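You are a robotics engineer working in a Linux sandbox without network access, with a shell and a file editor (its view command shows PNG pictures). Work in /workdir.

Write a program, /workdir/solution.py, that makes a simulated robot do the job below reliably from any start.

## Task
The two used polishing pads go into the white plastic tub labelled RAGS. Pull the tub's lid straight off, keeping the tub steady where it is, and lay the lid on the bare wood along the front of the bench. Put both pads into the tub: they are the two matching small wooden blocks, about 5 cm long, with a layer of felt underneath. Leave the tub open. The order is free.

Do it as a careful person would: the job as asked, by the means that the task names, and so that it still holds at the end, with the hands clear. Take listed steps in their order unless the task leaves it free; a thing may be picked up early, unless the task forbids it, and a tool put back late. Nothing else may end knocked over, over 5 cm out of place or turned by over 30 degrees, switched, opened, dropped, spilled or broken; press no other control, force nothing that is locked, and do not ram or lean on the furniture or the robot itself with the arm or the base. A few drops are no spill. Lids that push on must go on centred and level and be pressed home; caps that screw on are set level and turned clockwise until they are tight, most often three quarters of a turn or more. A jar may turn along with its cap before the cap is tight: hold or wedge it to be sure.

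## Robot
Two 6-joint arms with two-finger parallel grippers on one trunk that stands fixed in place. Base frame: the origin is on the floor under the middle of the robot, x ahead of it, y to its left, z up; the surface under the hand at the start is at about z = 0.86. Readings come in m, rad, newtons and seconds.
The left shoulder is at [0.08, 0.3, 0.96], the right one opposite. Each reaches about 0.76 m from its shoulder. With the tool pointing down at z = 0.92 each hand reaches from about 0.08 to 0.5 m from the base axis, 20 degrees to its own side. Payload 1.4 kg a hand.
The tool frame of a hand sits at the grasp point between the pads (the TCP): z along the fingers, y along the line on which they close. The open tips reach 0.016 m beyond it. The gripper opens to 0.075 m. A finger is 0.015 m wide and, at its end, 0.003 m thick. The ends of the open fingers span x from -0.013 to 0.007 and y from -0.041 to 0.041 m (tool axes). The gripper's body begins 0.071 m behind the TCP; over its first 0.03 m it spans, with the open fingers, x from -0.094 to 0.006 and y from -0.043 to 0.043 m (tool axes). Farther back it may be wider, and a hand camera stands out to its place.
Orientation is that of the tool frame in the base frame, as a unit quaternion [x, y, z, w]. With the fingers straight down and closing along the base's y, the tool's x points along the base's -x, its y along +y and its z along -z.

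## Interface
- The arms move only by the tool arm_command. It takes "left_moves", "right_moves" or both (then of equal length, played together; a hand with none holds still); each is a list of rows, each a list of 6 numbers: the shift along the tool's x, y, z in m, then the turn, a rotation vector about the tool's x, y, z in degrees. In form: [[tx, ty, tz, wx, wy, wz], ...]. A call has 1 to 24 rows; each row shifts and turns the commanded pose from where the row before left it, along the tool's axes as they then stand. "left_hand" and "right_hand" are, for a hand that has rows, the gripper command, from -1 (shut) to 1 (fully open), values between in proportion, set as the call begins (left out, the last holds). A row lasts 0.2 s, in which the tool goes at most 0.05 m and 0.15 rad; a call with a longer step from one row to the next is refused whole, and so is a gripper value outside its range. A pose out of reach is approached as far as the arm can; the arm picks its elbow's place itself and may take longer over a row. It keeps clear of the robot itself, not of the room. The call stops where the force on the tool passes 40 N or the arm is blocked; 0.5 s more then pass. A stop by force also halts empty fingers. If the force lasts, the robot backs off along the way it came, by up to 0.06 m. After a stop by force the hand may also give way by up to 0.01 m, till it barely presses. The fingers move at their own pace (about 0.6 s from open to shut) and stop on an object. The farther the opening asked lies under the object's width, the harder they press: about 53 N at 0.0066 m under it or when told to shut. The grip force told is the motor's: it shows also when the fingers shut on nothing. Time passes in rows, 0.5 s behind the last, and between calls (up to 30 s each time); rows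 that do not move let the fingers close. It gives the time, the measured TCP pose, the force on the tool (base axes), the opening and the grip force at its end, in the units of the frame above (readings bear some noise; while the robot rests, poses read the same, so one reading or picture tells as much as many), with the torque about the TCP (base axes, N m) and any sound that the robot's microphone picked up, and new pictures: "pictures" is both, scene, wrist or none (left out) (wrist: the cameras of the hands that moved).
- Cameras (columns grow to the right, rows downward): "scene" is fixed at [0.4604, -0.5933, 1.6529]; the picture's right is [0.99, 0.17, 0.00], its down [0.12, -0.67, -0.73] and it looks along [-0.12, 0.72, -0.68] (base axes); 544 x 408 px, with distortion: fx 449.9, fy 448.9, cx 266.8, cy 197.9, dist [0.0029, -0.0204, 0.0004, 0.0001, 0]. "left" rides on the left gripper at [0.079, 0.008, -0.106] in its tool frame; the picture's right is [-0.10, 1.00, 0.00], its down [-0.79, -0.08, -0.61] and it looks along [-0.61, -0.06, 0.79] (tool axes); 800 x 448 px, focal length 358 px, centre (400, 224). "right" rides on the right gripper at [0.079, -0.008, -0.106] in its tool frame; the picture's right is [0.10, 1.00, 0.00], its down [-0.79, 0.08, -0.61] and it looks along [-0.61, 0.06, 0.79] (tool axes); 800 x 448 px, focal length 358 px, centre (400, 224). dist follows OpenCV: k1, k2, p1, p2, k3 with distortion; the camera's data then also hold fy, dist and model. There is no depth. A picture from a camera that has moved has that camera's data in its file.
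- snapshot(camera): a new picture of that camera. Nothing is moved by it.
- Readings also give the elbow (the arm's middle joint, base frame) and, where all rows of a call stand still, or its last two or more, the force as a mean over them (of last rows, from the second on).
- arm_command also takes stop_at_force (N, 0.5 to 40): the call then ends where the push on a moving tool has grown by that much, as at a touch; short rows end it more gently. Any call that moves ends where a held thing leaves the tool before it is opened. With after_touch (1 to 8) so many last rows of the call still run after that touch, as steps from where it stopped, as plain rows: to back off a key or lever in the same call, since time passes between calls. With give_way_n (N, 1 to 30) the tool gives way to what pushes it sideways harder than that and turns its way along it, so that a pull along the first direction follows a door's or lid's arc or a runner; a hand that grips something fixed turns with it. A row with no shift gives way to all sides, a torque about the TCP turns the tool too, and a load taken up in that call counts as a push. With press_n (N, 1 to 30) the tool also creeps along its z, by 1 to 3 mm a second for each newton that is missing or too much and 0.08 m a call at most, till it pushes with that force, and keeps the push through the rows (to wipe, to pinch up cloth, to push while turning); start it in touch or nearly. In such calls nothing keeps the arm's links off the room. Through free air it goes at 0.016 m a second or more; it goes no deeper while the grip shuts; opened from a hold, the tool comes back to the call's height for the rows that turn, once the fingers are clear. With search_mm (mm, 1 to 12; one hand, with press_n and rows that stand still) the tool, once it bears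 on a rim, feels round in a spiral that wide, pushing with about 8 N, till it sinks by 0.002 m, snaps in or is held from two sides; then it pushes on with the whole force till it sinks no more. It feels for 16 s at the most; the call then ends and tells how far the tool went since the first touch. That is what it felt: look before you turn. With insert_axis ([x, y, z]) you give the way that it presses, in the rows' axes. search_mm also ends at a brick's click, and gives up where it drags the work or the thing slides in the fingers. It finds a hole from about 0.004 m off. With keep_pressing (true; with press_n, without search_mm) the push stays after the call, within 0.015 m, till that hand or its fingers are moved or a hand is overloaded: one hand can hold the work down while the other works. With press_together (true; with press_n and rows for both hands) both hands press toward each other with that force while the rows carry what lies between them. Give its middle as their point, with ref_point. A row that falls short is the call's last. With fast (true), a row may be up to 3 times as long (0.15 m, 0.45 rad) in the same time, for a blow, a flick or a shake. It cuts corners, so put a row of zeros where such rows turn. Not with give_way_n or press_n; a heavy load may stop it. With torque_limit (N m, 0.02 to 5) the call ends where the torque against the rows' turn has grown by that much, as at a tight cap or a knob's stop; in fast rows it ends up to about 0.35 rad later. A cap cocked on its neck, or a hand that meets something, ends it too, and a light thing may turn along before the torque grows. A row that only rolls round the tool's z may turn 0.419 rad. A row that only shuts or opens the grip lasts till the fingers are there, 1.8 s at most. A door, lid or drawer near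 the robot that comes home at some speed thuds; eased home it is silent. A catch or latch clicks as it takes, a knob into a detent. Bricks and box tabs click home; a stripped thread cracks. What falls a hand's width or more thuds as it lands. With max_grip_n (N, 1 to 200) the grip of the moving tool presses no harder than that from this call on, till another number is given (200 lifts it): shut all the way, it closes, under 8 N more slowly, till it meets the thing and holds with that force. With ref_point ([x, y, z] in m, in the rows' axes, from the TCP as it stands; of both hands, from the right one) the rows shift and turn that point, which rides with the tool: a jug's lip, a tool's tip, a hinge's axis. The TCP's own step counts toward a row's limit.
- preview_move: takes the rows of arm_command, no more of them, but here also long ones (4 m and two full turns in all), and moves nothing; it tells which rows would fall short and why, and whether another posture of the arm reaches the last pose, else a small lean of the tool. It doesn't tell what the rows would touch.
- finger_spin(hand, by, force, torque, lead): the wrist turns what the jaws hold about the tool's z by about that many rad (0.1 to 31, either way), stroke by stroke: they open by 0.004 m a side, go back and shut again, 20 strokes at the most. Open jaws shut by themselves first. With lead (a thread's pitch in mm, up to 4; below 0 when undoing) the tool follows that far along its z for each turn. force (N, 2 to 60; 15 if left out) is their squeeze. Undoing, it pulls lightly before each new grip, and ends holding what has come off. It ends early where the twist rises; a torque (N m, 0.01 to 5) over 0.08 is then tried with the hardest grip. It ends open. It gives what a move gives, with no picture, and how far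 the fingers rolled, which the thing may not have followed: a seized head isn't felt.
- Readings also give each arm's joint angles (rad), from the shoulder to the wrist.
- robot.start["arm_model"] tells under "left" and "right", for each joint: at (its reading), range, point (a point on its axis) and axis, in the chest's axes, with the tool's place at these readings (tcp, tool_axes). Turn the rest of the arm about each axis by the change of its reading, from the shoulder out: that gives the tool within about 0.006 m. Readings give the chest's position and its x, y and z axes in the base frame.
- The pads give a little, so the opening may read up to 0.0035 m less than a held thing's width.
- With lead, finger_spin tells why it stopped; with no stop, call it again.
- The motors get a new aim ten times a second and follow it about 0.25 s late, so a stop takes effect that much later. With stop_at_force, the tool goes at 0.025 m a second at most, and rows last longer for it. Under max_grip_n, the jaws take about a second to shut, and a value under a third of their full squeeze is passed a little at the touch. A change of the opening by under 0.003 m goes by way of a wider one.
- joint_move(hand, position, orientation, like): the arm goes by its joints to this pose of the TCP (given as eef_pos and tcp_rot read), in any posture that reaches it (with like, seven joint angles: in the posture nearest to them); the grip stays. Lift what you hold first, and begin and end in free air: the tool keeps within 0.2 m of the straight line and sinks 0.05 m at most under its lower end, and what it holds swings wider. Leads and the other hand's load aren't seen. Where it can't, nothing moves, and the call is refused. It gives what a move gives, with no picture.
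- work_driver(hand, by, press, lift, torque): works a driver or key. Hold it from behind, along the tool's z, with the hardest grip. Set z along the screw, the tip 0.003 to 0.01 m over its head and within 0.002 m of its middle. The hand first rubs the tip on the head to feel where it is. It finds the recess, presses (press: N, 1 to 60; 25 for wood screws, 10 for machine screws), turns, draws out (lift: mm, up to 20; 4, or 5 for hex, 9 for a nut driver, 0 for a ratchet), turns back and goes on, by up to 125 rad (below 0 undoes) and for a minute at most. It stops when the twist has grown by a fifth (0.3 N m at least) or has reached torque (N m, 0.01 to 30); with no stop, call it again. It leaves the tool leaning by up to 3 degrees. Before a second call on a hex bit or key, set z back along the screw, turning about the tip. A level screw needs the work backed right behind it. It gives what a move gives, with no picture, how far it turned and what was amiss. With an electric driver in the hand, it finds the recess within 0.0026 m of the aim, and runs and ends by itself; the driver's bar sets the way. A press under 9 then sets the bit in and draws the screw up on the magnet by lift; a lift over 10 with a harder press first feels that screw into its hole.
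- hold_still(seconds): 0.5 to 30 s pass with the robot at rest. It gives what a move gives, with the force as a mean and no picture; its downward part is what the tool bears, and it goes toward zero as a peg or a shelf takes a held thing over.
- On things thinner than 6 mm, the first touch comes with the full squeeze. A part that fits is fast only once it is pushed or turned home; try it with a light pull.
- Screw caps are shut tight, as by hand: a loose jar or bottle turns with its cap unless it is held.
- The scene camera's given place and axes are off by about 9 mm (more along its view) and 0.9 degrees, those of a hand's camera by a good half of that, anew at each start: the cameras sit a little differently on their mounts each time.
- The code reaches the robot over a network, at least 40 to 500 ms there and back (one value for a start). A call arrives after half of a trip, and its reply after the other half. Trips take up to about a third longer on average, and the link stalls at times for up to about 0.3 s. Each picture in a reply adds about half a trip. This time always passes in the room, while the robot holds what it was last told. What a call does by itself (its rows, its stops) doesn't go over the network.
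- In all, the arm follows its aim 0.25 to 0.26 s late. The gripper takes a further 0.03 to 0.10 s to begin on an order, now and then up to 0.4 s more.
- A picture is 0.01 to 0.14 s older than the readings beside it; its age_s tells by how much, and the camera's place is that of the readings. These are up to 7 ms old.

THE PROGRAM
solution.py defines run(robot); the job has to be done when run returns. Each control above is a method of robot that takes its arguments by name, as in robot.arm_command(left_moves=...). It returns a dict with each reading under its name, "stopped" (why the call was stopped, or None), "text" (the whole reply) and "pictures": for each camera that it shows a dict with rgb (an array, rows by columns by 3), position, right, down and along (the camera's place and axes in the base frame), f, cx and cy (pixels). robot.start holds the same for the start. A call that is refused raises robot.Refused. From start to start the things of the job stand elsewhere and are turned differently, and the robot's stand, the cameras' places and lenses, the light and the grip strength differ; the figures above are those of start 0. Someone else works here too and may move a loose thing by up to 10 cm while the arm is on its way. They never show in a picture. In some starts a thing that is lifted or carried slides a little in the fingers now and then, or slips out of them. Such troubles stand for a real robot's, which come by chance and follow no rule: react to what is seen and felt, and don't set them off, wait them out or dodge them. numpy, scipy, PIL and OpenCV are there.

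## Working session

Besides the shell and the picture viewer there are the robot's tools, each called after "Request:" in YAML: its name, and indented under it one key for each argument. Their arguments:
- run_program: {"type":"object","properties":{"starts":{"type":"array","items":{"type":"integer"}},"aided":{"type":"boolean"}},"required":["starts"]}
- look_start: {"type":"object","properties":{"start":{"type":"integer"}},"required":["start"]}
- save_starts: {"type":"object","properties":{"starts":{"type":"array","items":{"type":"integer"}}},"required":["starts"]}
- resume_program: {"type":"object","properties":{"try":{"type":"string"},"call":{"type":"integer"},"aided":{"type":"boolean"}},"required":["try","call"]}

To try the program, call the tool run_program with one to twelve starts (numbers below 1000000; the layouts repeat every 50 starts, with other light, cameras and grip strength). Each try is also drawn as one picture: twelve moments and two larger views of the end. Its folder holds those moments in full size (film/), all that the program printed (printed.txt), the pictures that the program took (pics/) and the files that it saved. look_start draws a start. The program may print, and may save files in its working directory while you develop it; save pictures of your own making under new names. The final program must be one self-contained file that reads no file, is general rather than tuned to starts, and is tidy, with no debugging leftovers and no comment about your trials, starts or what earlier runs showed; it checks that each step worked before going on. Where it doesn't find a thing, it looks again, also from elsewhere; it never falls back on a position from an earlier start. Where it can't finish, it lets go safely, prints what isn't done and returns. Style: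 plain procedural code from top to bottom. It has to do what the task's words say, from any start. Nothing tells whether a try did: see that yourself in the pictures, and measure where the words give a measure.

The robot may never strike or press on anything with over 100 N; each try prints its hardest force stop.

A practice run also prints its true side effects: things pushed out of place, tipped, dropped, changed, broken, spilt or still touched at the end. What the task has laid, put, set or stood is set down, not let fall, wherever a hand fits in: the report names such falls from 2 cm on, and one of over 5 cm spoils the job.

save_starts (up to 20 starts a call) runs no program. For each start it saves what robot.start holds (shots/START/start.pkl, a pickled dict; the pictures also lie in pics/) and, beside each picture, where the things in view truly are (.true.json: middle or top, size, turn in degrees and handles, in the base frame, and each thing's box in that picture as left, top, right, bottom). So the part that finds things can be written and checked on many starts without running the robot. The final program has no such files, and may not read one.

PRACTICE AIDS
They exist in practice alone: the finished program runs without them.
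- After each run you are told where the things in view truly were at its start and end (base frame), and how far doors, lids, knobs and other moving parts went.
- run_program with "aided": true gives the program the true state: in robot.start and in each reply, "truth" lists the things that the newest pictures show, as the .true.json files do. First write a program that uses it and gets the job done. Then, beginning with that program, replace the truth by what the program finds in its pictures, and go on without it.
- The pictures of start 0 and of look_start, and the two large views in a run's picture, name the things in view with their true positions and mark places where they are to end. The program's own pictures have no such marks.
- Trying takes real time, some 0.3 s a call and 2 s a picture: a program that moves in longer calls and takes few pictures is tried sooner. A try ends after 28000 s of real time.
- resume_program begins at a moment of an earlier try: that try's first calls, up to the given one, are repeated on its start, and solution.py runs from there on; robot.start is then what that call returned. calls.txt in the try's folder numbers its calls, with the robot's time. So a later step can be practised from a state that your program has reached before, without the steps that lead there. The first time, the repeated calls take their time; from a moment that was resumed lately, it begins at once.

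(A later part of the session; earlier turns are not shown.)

View /workdir/dev/end134_0.png

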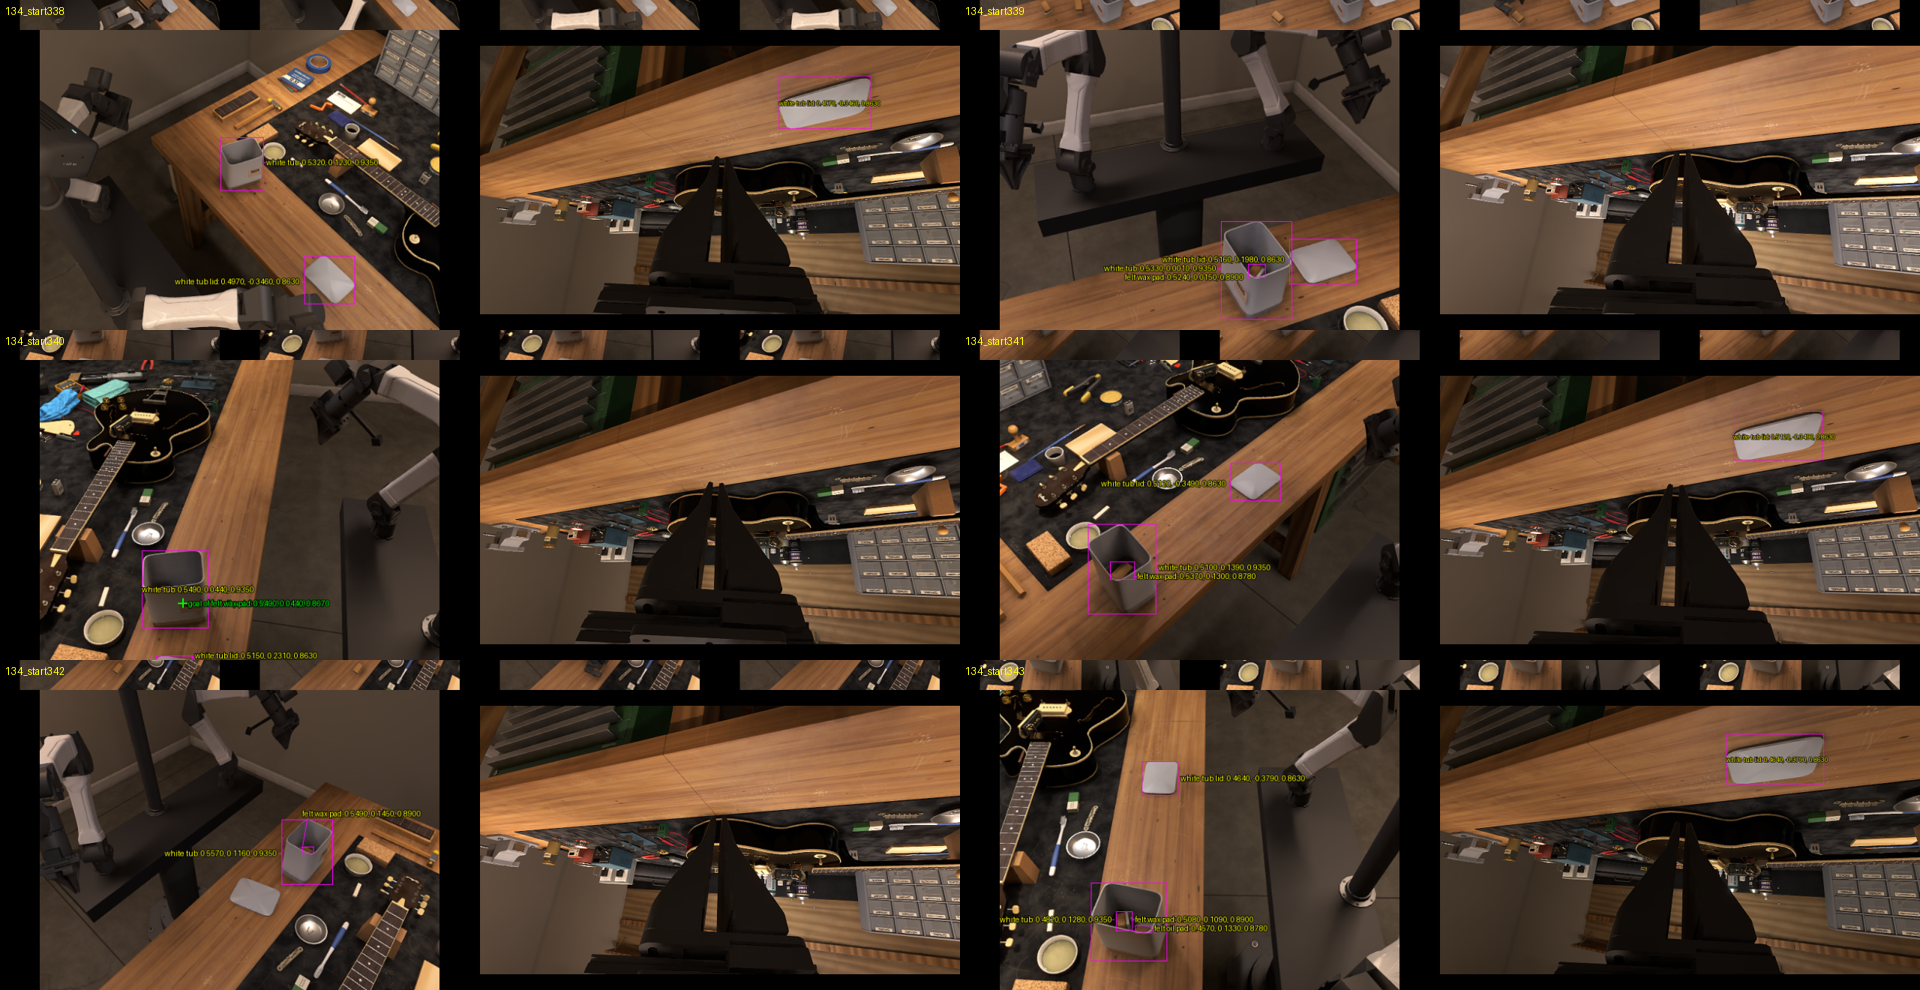

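View /workdir/dev/end134_1.png

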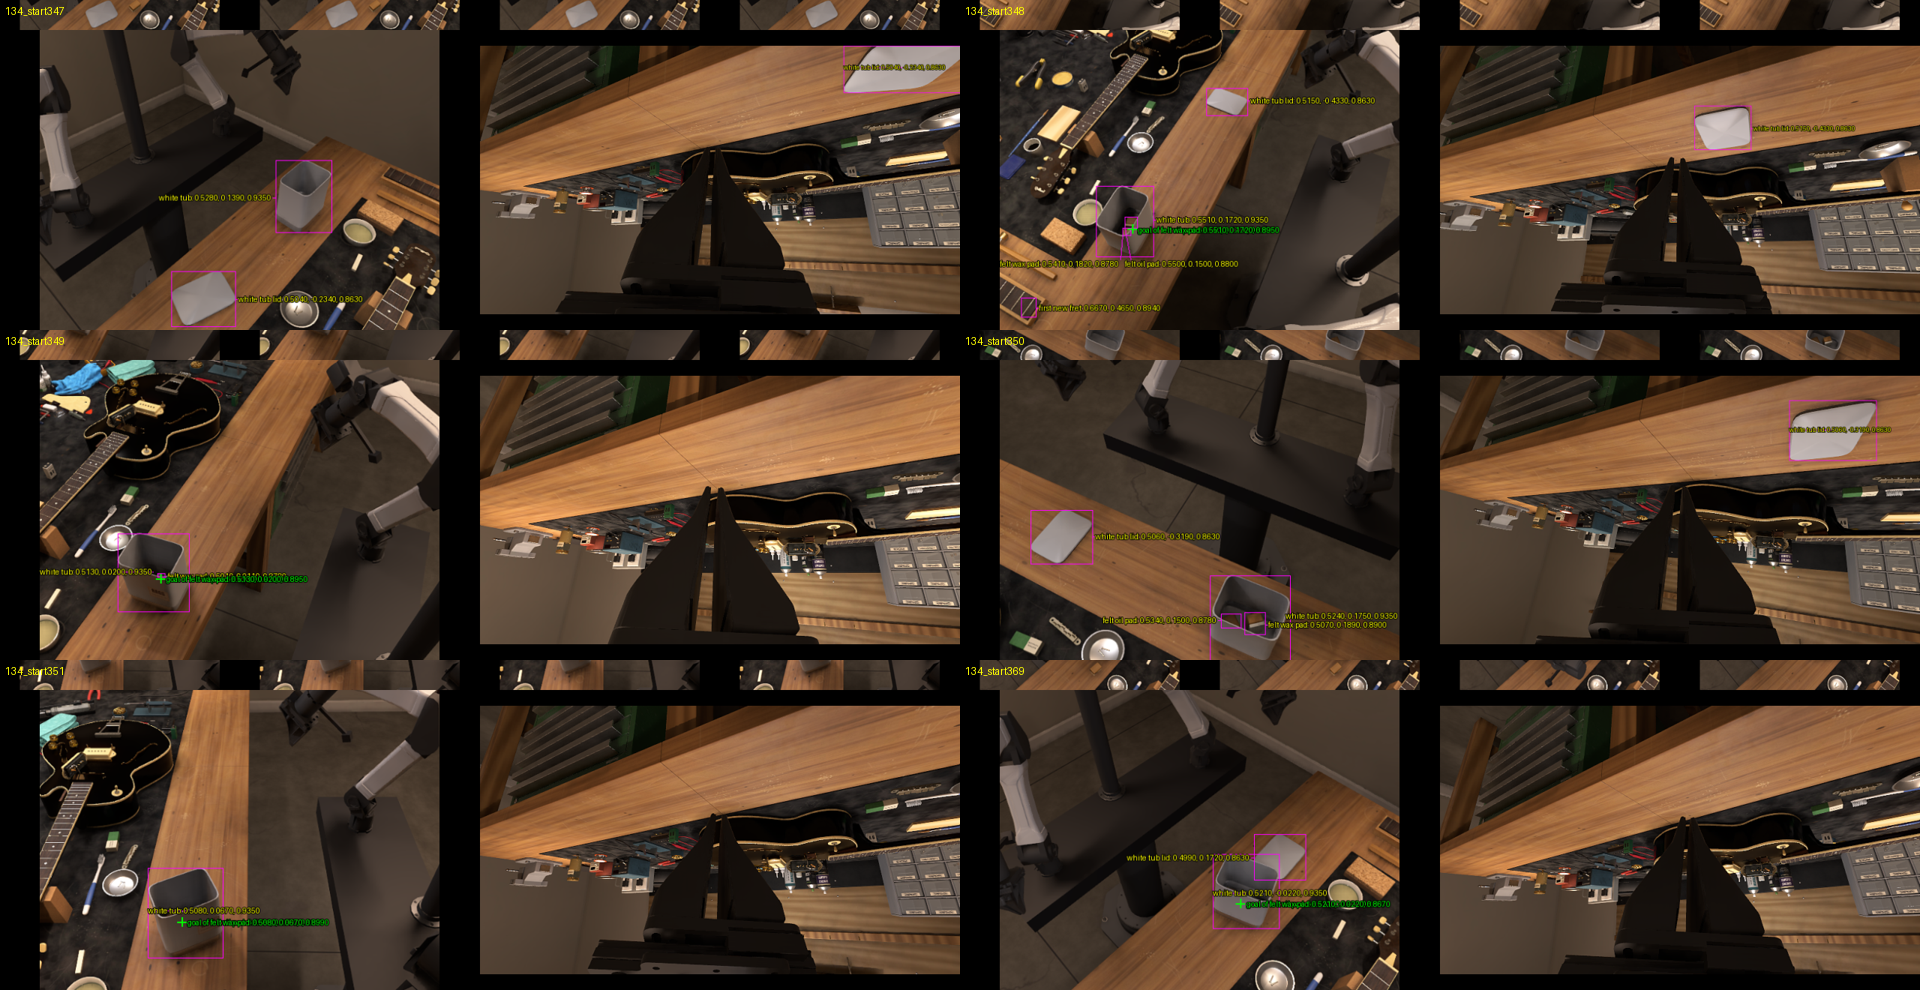

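View /workdir/dev/lidmeasure.png

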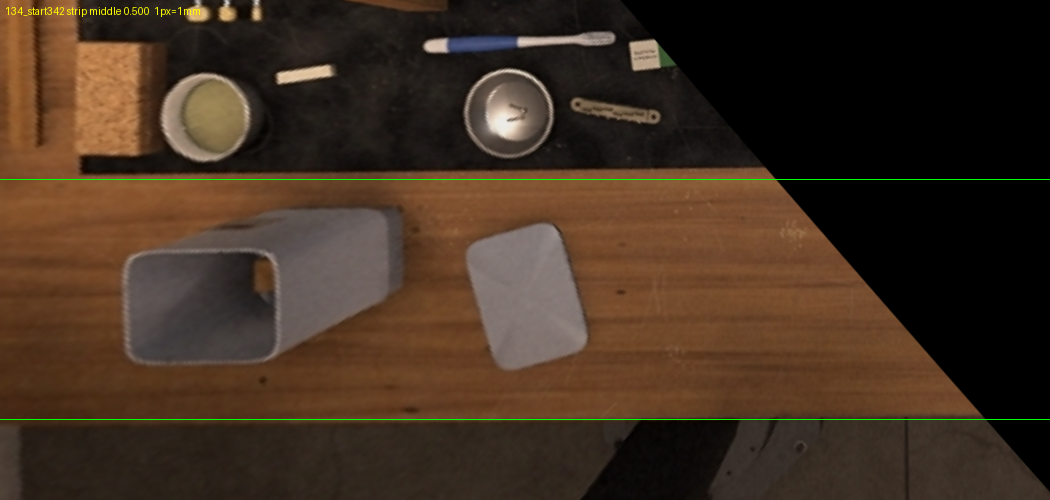

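```bash
cd /workdir && cut -c1-230 runs/134_start338/calls.txt | sed -n 15,75p; ls runs/134_start338/pics | head -60
```

```text
15 41.7 s snapshot
16 42.9 s snapshot
17 46.5 s arm_command
18 46.8 s snapshot
19 50.0 s arm_command
20 51.4 s arm_command
21 52.8 s arm_command
22 54.2 s arm_command
23 55.6 s arm_command
24 57.6 s arm_command
25 59.6 s arm_command
26 61.0 s arm_command
27 62.7 s arm_command
28 63.9 s arm_command
29 65.2 s arm_command
30 67.2 s arm_command
31 69.2 s arm_command
32 70.6 s arm_command
33 72.2 s arm_command
34 73.7 s arm_command
35 75.1 s arm_command
36 76.7 s arm_command
37 78.1 s arm_command
38 79.5 s arm_command
39 81.1 s arm_command
40 82.5 s arm_command
41 85.5 s arm_command
42 87.3 s arm_command
43 89.8 s arm_command
44 91.5 s arm_command
45 94.3 s arm_command
46 95.5 s arm_command
47 96.9 s arm_command
48 98.1 s arm_command
49 100.2 s arm_command
50 101.5 s arm_command
51 103.6 s arm_command
52 105.6 s arm_command
53 107.0 s arm_command
54 109.6 s arm_command
55 111.2 s arm_command
56 112.8 s arm_command
57 114.3 s arm_command
58 115.8 s arm_command
59 117.2 s arm_command
60 118.6 s arm_command
61 120.0 s arm_command
62 121.5 s arm_command
63 122.7 s arm_command
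64 124.3 s arm_command
65 125.7 s arm_command
66 128.1 s arm_command
67 129.9 s arm_command
68 131.9 s arm_command
69 133.6 s arm_command
70 134.8 s arm_command
71 137.2 s arm_command
72 139.2 s arm_command
73 140.8 s arm_command
74 142.8 s arm_command
75 145.8 s arm_command
000_left.json
000_left.png
000_right.json
000_right.png
000_scene.json
000_scene.png
001_scene.json
001_scene.png
006_scene.json
006_scene.png
008_right.json
008_right.png
013_left.json
013_left.png
015_right.json
015_right.png
020_left.json
020_left.png
021_right.json
021_right.png
024_right.json
024_right.png
118_right.json
118_right.png
132_scene.json
132_scene.png
134_right.json
134_right.png
137_right.json
137_right.png
139_right.json
139_right.png
141_right.json
141_right.png
148_right.json
148_right.png
156_scene.json
156_scene.png
158_right.json
158_right.png
162_left.json
162_left.png
164_left.json
164_left.png
171_left.json
171_left.png
179_scene.json
179_scene.png
181_right.json
181_right.png
```

View /workdir/runs/134_start338/film.png

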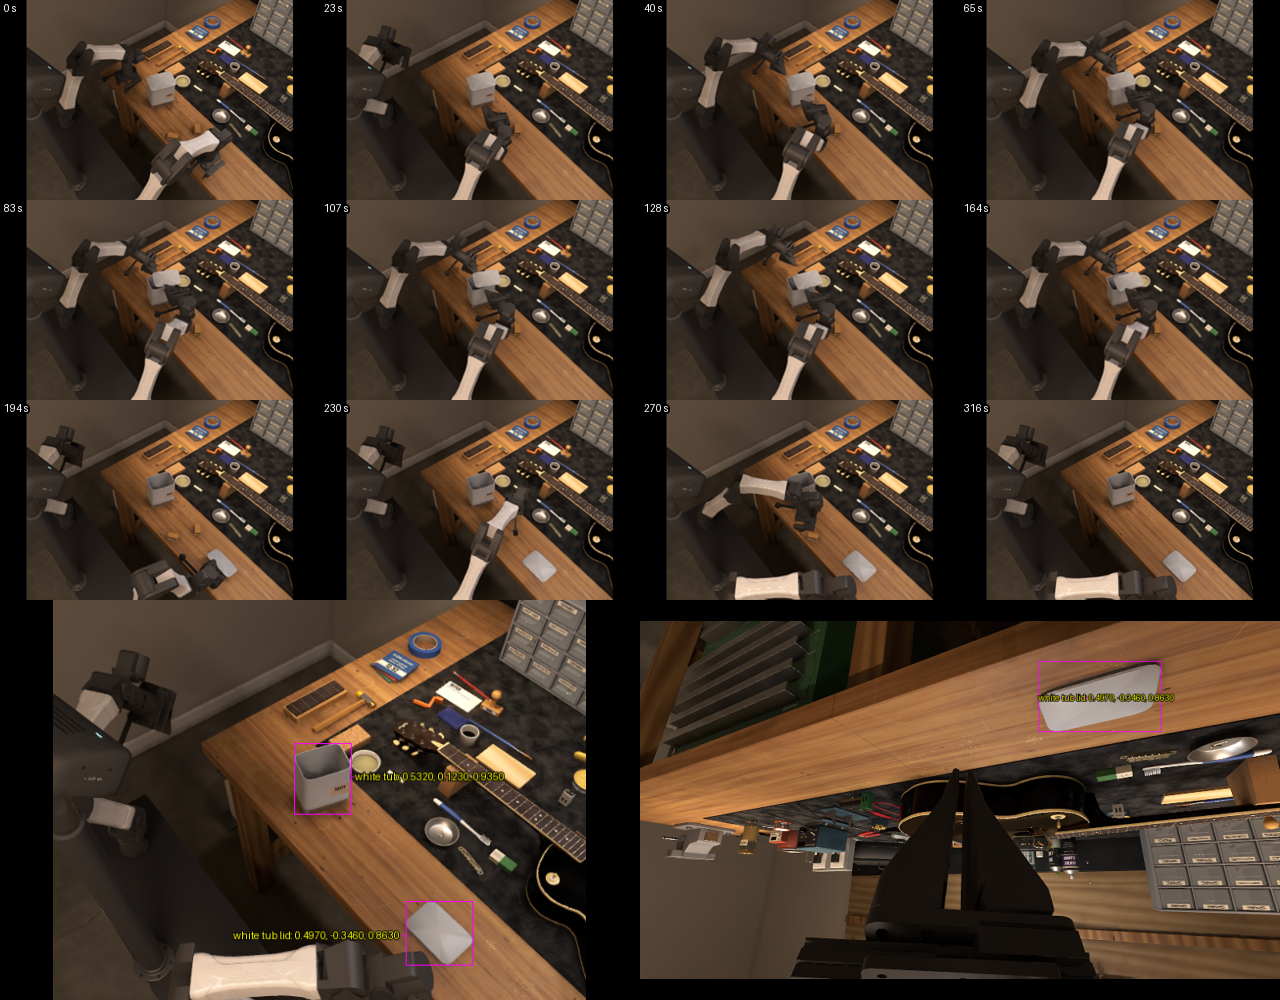

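View /workdir/runs/134_start349/film.png

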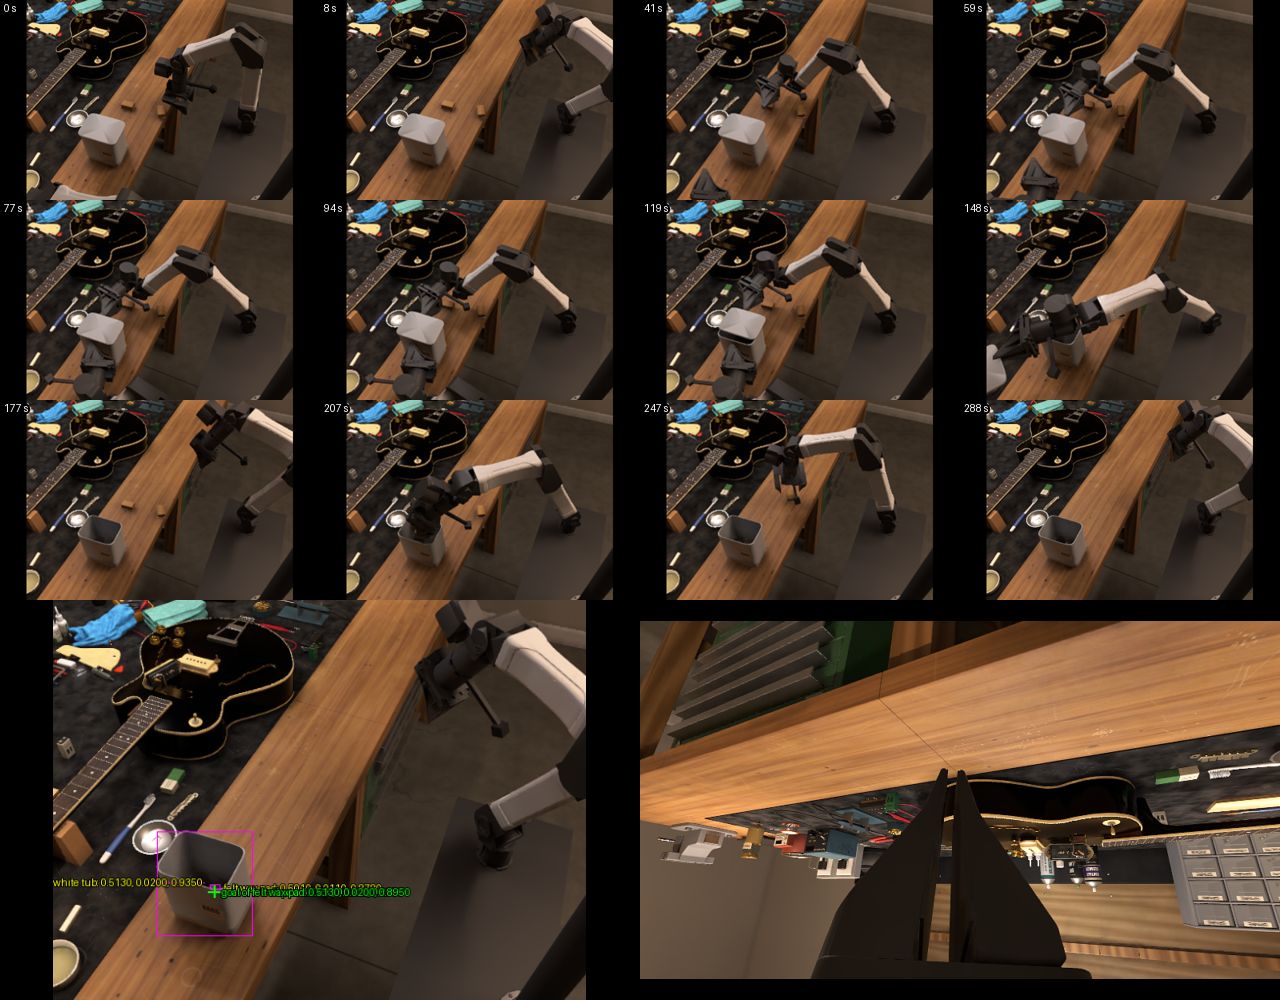

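```bash
cd /workdir && cat src/b_motion*
```

```text
# ---------------------------------------------------------------- moving


def tool_pose(s, hand):
    return np.array(s.reading[hand + "_eef_pos"]), Rotation.from_quat(s.reading[hand + "_tcp_rot"]).as_matrix()


def posture(s, hand):
    return arm_angles(hand, *tool_pose(s, hand))


def opening_of(s, hand):
    return s.reading[hand + "_gripper_width"]


def true_pose(s, hand):
    """The tool's pose, corrected by what the hand's camera last saw."""
    p, R = tool_pose(s, hand)
    return p + s.error[hand][0], s.error[hand][1] @ R


def as_read(s, hand, p, R):
    """What the readings show when the tool truly is at this pose."""
    return p - s.error[hand][0], s.error[hand][1].T @ R


def aim_at(s, hand, p, R):
    """The pose to command so that the tool truly gets to this one, as nearly as the arm can."""
    return reachable(hand, *as_read(s, hand, p, R))


def listen(s, reply):
    """Follow the lid by ear: it pops as it comes out of its seat, and snaps if it goes home again."""
    heard = str(reply.get("heard") or "")
    if "pop" in heard or "snap" in heard:
        s.lid_loose = heard.rfind("pop") > heard.rfind("snap")
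    return reply


def lose_track(s, hands):
    """After a move that was cut short, a hand's command is known only to lie near its readings."""
    for hand in hands:
        s.aim[hand] = tool_pose(s, hand)
        s.adrift.add(hand)


def play(s, paths, rest=1, openings=None, **limits):
    """Command each hand through its poses, one a row; a stop is a setback."""
    rows = {}
    for hand, (p, R) in paths.items():
        p, R = np.vstack([s.aim[hand][0], p]), np.concatenate([[s.aim[hand][1]], R])
        back = np.swapaxes(R[:-1], 1, 2)
        shifts = (back @ np.diff(p, axis=0)[..., None])[..., 0]
        rows[hand] = np.hstack([shifts, np.degrees(turn_vector(back @ R[1:]))]).tolist() + [[0.0] * 6] * rest
    grips = {hand + "_hand": 2 * opening / FULL_OPENING - 1 for hand, opening in (openings or {}).items()}
    for first in range(0, max(map(len, rows.values())), 24):
        try:
            moves = {hand + "_moves": r[first:first + 24] for hand, r in rows.items()}
            s.reading = listen(s, s.robot.arm_command(**moves, **grips, **limits))
            trouble = s.reading["stopped"] or ("out of reach" in s.reading["text"] and "a pose was out of reach")
        except s.robot.Refused as refusal:
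            trouble = f"a move was refused: {refusal}"
        if trouble:
            lose_track(s, paths)
            raise Setback(trouble)
    s.aim.update({hand: (p[-1], R[-1]) for hand, (p, R) in paths.items()})


def glide(s, goals, step=0.01, **options):
    """Take the commands of the hands in straight lines to their goals, given as the readings show them."""
    goals = {hand: arm_pose(hand, in_range(arm_angles(hand, *pose)))[:2] for hand, pose in goals.items()}
    turns = {hand: turn_vector(s.aim[hand][1].T @ R) for hand, (p, R) in goals.items()}
    rows = max(max(length(p - s.aim[hand][0]) / step, length(turns[hand]) / 0.08) for hand, (p, R) in goals.items())
    shares = np.linspace(0, 1, int(rows) + 2)[1:, None]
    play(s, {hand: (s.aim[hand][0] + shares * (p - s.aim[hand][0]), s.aim[hand][1] @ turn(shares * turns[hand]))
             for hand, (p, R) in goals.items()}, **options)


def shift_hand(s, hand, vector, step=0.01, **options):
    glide(s, {hand: (s.aim[hand][0] + vector, s.aim[hand][1])}, step, **options)


def set_grip(s, hand, opening, rest=3, force=FULL_GRIP):
    shift_hand(s, hand, np.zeros(3), rest=rest, openings={hand: opening}, max_grip_n=force)


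def settle(s, goals, step=0.008, tries=3, near=0.0015):
    """Bring the hands to true poses, leading each joint's command by what its sag and friction hold back."""
    for _ in range(tries):
        aims, before = {}, {}
        for hand, pose in goals.items():
            p, R = aim_at(s, hand, *pose)
            here, axes = tool_pose(s, hand)
            if length(p - here) > near or length(turn_vector(axes.T @ R)) > 0.02:
                wanted, before[hand] = arm_angles(hand, p, R), posture(s, hand)
                lag = np.clip(arm_angles(hand, *s.aim[hand]) - before[hand], -0.05, 0.05)
                way, friction = wanted - before[hand], stiction(hand, wanted)
                s.sag[hand] = np.clip(s.sag[hand], lag - friction, lag + friction)
                lead = np.where(np.abs(way) < 0.0015, lag, s.sag[hand] + np.sign(way) * friction)
                aims[hand] = arm_pose(hand, wanted + lead)[:2]
        if not aims:
            return
        glide(s, aims, step)
        for hand, q in before.items():
            moved, lag = posture(s, hand) - q, arm_angles(hand, *s.aim[hand]) - posture(s, hand)
            s.sag[hand] = np.where(np.abs(moved) > 0.004, lag - np.sign(moved) * stiction(hand, q), s.sag[hand])


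def press(s, rests, forces):
    """Command the hands so far past the postures in which they rest that they push with these forces."""
    paths = {}
    for hand, q in rests.items():
        loaded = in_range(q + joint_torques(hand, q, forces[hand]) / JOINT_STIFFNESS)
        paths[hand] = arm_pose(hand, np.linspace(arm_angles(hand, *s.aim[hand]), loaded, 6)[1:])[:2]
    play(s, paths)


def clearance(s, hand, q):
    """How much of the room that it needs an arm has in these postures: 1 or more is enough."""
    centres, radii = arm_spheres(hand, q, opening_of(s, hand), s.load[hand])
    centres = centres + s.error[hand][0]
    others, other_radii = arm_spheres(OTHER[hand], posture(s, OTHER[hand]), opening_of(s, OTHER[hand]))
    near = slice(FINGER_POINTS - 4, None)
    between = length(centres[..., ::2, None, :] - others[near]) - radii[::2, None] - other_radii[near]
    gaps = [room_gap(s, centres, radii).min(-1) / 0.035, pads_gap(s.pads, centres, radii).min(-1) / 0.03,
            between.min((-1, -2)) / 0.04, slack(q) / 0.1]
    if s.tub is not None:
        gaps.append(tub_gap(s, centres, radii).min(-1) / 0.055)
    if len(s.load[hand]):
        carried = centres[..., -8 - len(s.load[hand]):-8, 0].mean(-1)
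        gaps.append((carried - s.strip + STRIP_DEPTH / 2) / 0.06)
    return np.min(gaps, 0)


def route(s, hand, first, last):
    """The shortest chain of postures from first to last that keeps as clear as its ends allow."""
    needed = np.minimum(clearance(s, hand, np.array([first, last])) - 0.05, 1)
    shares = np.linspace(0, 1, 25)
    wanted = np.minimum(np.minimum(needed[0] + 3 * shares, needed[1] + 3 * (1 - shares)), 1)
    spread = np.array([0.3, 0.35, 0.35, 0.4, 0.3, 0.3])
    nudges = np.random.default_rng(0).normal(size=(300, 6)) * spread * np.linspace(0, 1.6, 300)[:, None]
    best = -np.inf, None
    for middle in in_range((first + last) / 2 + nudges):
        postures = np.vstack([np.linspace(first, middle, 13)[:-1], np.linspace(middle, last, 13)])
        spare = (clearance(s, hand, postures) - wanted).min()
        if spare > best[0]:
            best = spare, middle
        if spare >= 0:
            break
    if best[0] < -0.5:
        raise Setback(f"the {hand} arm has no clear way to its goal")
    return [first, best[1], last]


def joint_path(hand, postures, step):
    """Tool poses along a chain of postures, evenly paced and at most step apart."""
    dense = np.vstack([np.linspace(a, b, 60) for a, b in zip(postures, postures[1:])])
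    p, R, _ = arm_pose(hand, dense)
    turning = np.maximum(length(turn_vector(np.swapaxes(R[:-1], 1, 2) @ R[1:])), np.abs(np.diff(dense, axis=0)).max(1))
    pace = np.r_[0, np.cumsum(np.maximum(length(np.diff(p, axis=0)) / step, turning / 0.12))]
    marks = np.linspace(0, pace[-1], int(pace[-1]) + 2)[1:]
    return arm_pose(hand, np.column_stack([np.interp(marks, pace, angles) for angles in dense.T]))[:2]


def travel(s, hand, p, R, step=0.035, **options):
    """Move a hand through free air to a true pose."""
    postures = route(s, hand, arm_angles(hand, *s.aim[hand]), arm_angles(hand, *aim_at(s, hand, p, R)))
    play(s, {hand: joint_path(hand, postures, step)}, **options)
    if length(tool_pose(s, hand)[0] - s.aim[hand][0]) > 0.035:
        lose_track(s, [hand])
        raise Setback(f"the {hand} hand did not get to where it was sent")


def back_off(s, hand):
    """Take a hand that is close to something a short straight way into the open."""
    p, R = tool_pose(s, hand)
    here = true_pose(s, hand)[0]
    if length(s.aim[hand][0] - p) > 0.018:  # it bears on something, which it would drag along
        press(s, {hand: posture(s, hand)}, {hand: np.zeros(3)})
    if s.tub is not None and outside(here, s.tub, TUB_HALF - 0.012, 0.01) < 0 and here[2] < RIM + 0.04:
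        shift_hand(s, hand, (RIM + 0.05 - here[2]) * UP, rest=0)
    elif (room := clearance(s, hand, posture(s, hand))) < 0.7:
        ways = np.vstack([-R[:, 2], np.column_stack(combinations([-1, 0, 0.5], [-1, 0, 1], [0.2, 1, 3]))])
        ways = 0.06 * ways / length(ways)[:, None]
        lines = p + ways[:, None] * np.array([0.1, 0.2, 0.4, 0.7, 1])[:, None]
        postures = arm_angles(hand, lines, np.broadcast_to(R, lines.shape + (3,)))
        gains = np.minimum(clearance(s, hand, postures), 1.2) - room
        merit = gains.sum(1) + 10 * np.minimum(gains, 0).sum(1) + 5 * ways @ [-1, SIDE[hand], 0]
        shift_hand(s, hand, ways[merit.argmax()], step=0.015, rest=0)


def forget_error(s, hand):
    """Keep only the part of a hand's error that changes little with its posture: its height and its lean."""
    shift, twist = s.error[hand]
    s.error[hand] = np.clip(shift * UP, -0.015, 0.015), turn(np.clip(turn_vector(twist) * [1, 1, 0], -0.1, 0.1))


def park(s, hand):
    """Draw a hand back from the bench, out of the scene camera's way."""
    back_off(s, hand)
    forget_error(s, hand)
    p, R = np.array([0.25, 0.43 * SIDE[hand], 1.06]), attitude(0.5 * SIDE[hand], 0.95)
    if length(s.aim[hand][0] - p) > 0.03:
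        travel(s, hand, p, R)
    if hand in s.adrift:
        s.adrift.remove(hand)
        with suppress(s.robot.Refused):
            goal = {"position": p.tolist(), "orientation": Rotation.from_matrix(R).as_quat().tolist()}
            s.reading = listen(s, s.robot.joint_move(hand=hand, like=s.reading[hand + "_joint angles"], **goal))
            s.aim[hand] = p, R
```

```bash
cd /workdir && ls runs/134_start338/film && python3 - <<'E'
from PIL import Image
import glob
fs=sorted(glob.glob('runs/134_start338/film/*'))
fs=[f for f in fs if 'right' not in f and 'left' not in f][3:8]
W=Image.new('RGB',(5*390,390))
for i,f in enumerate(fs):
    im=Image.open(f); print(f,im.size)
    sx=im.size[0]/544
    W.paste(im.crop([int(v*sx) for v in (210,120,340,250)]).resize((390,390),Image.LANCZOS),(i*390,0))
W.save('dev/z338.png')
E
```

```text
00_0s.png
01_23s.png
02_40s.png
03_65s.png
04_83s.png
05_107s.png
06_128s.png
07_164s.png
08_194s.png
09_230s.png
10_270s.png
11_316s.png
runs/134_start338/film/03_65s.png (640, 400)
runs/134_start338/film/04_83s.png (640, 400)
runs/134_start338/film/05_107s.png (640, 400)
runs/134_start338/film/06_128s.png (640, 400)
runs/134_start338/film/07_164s.png (640, 400)
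```

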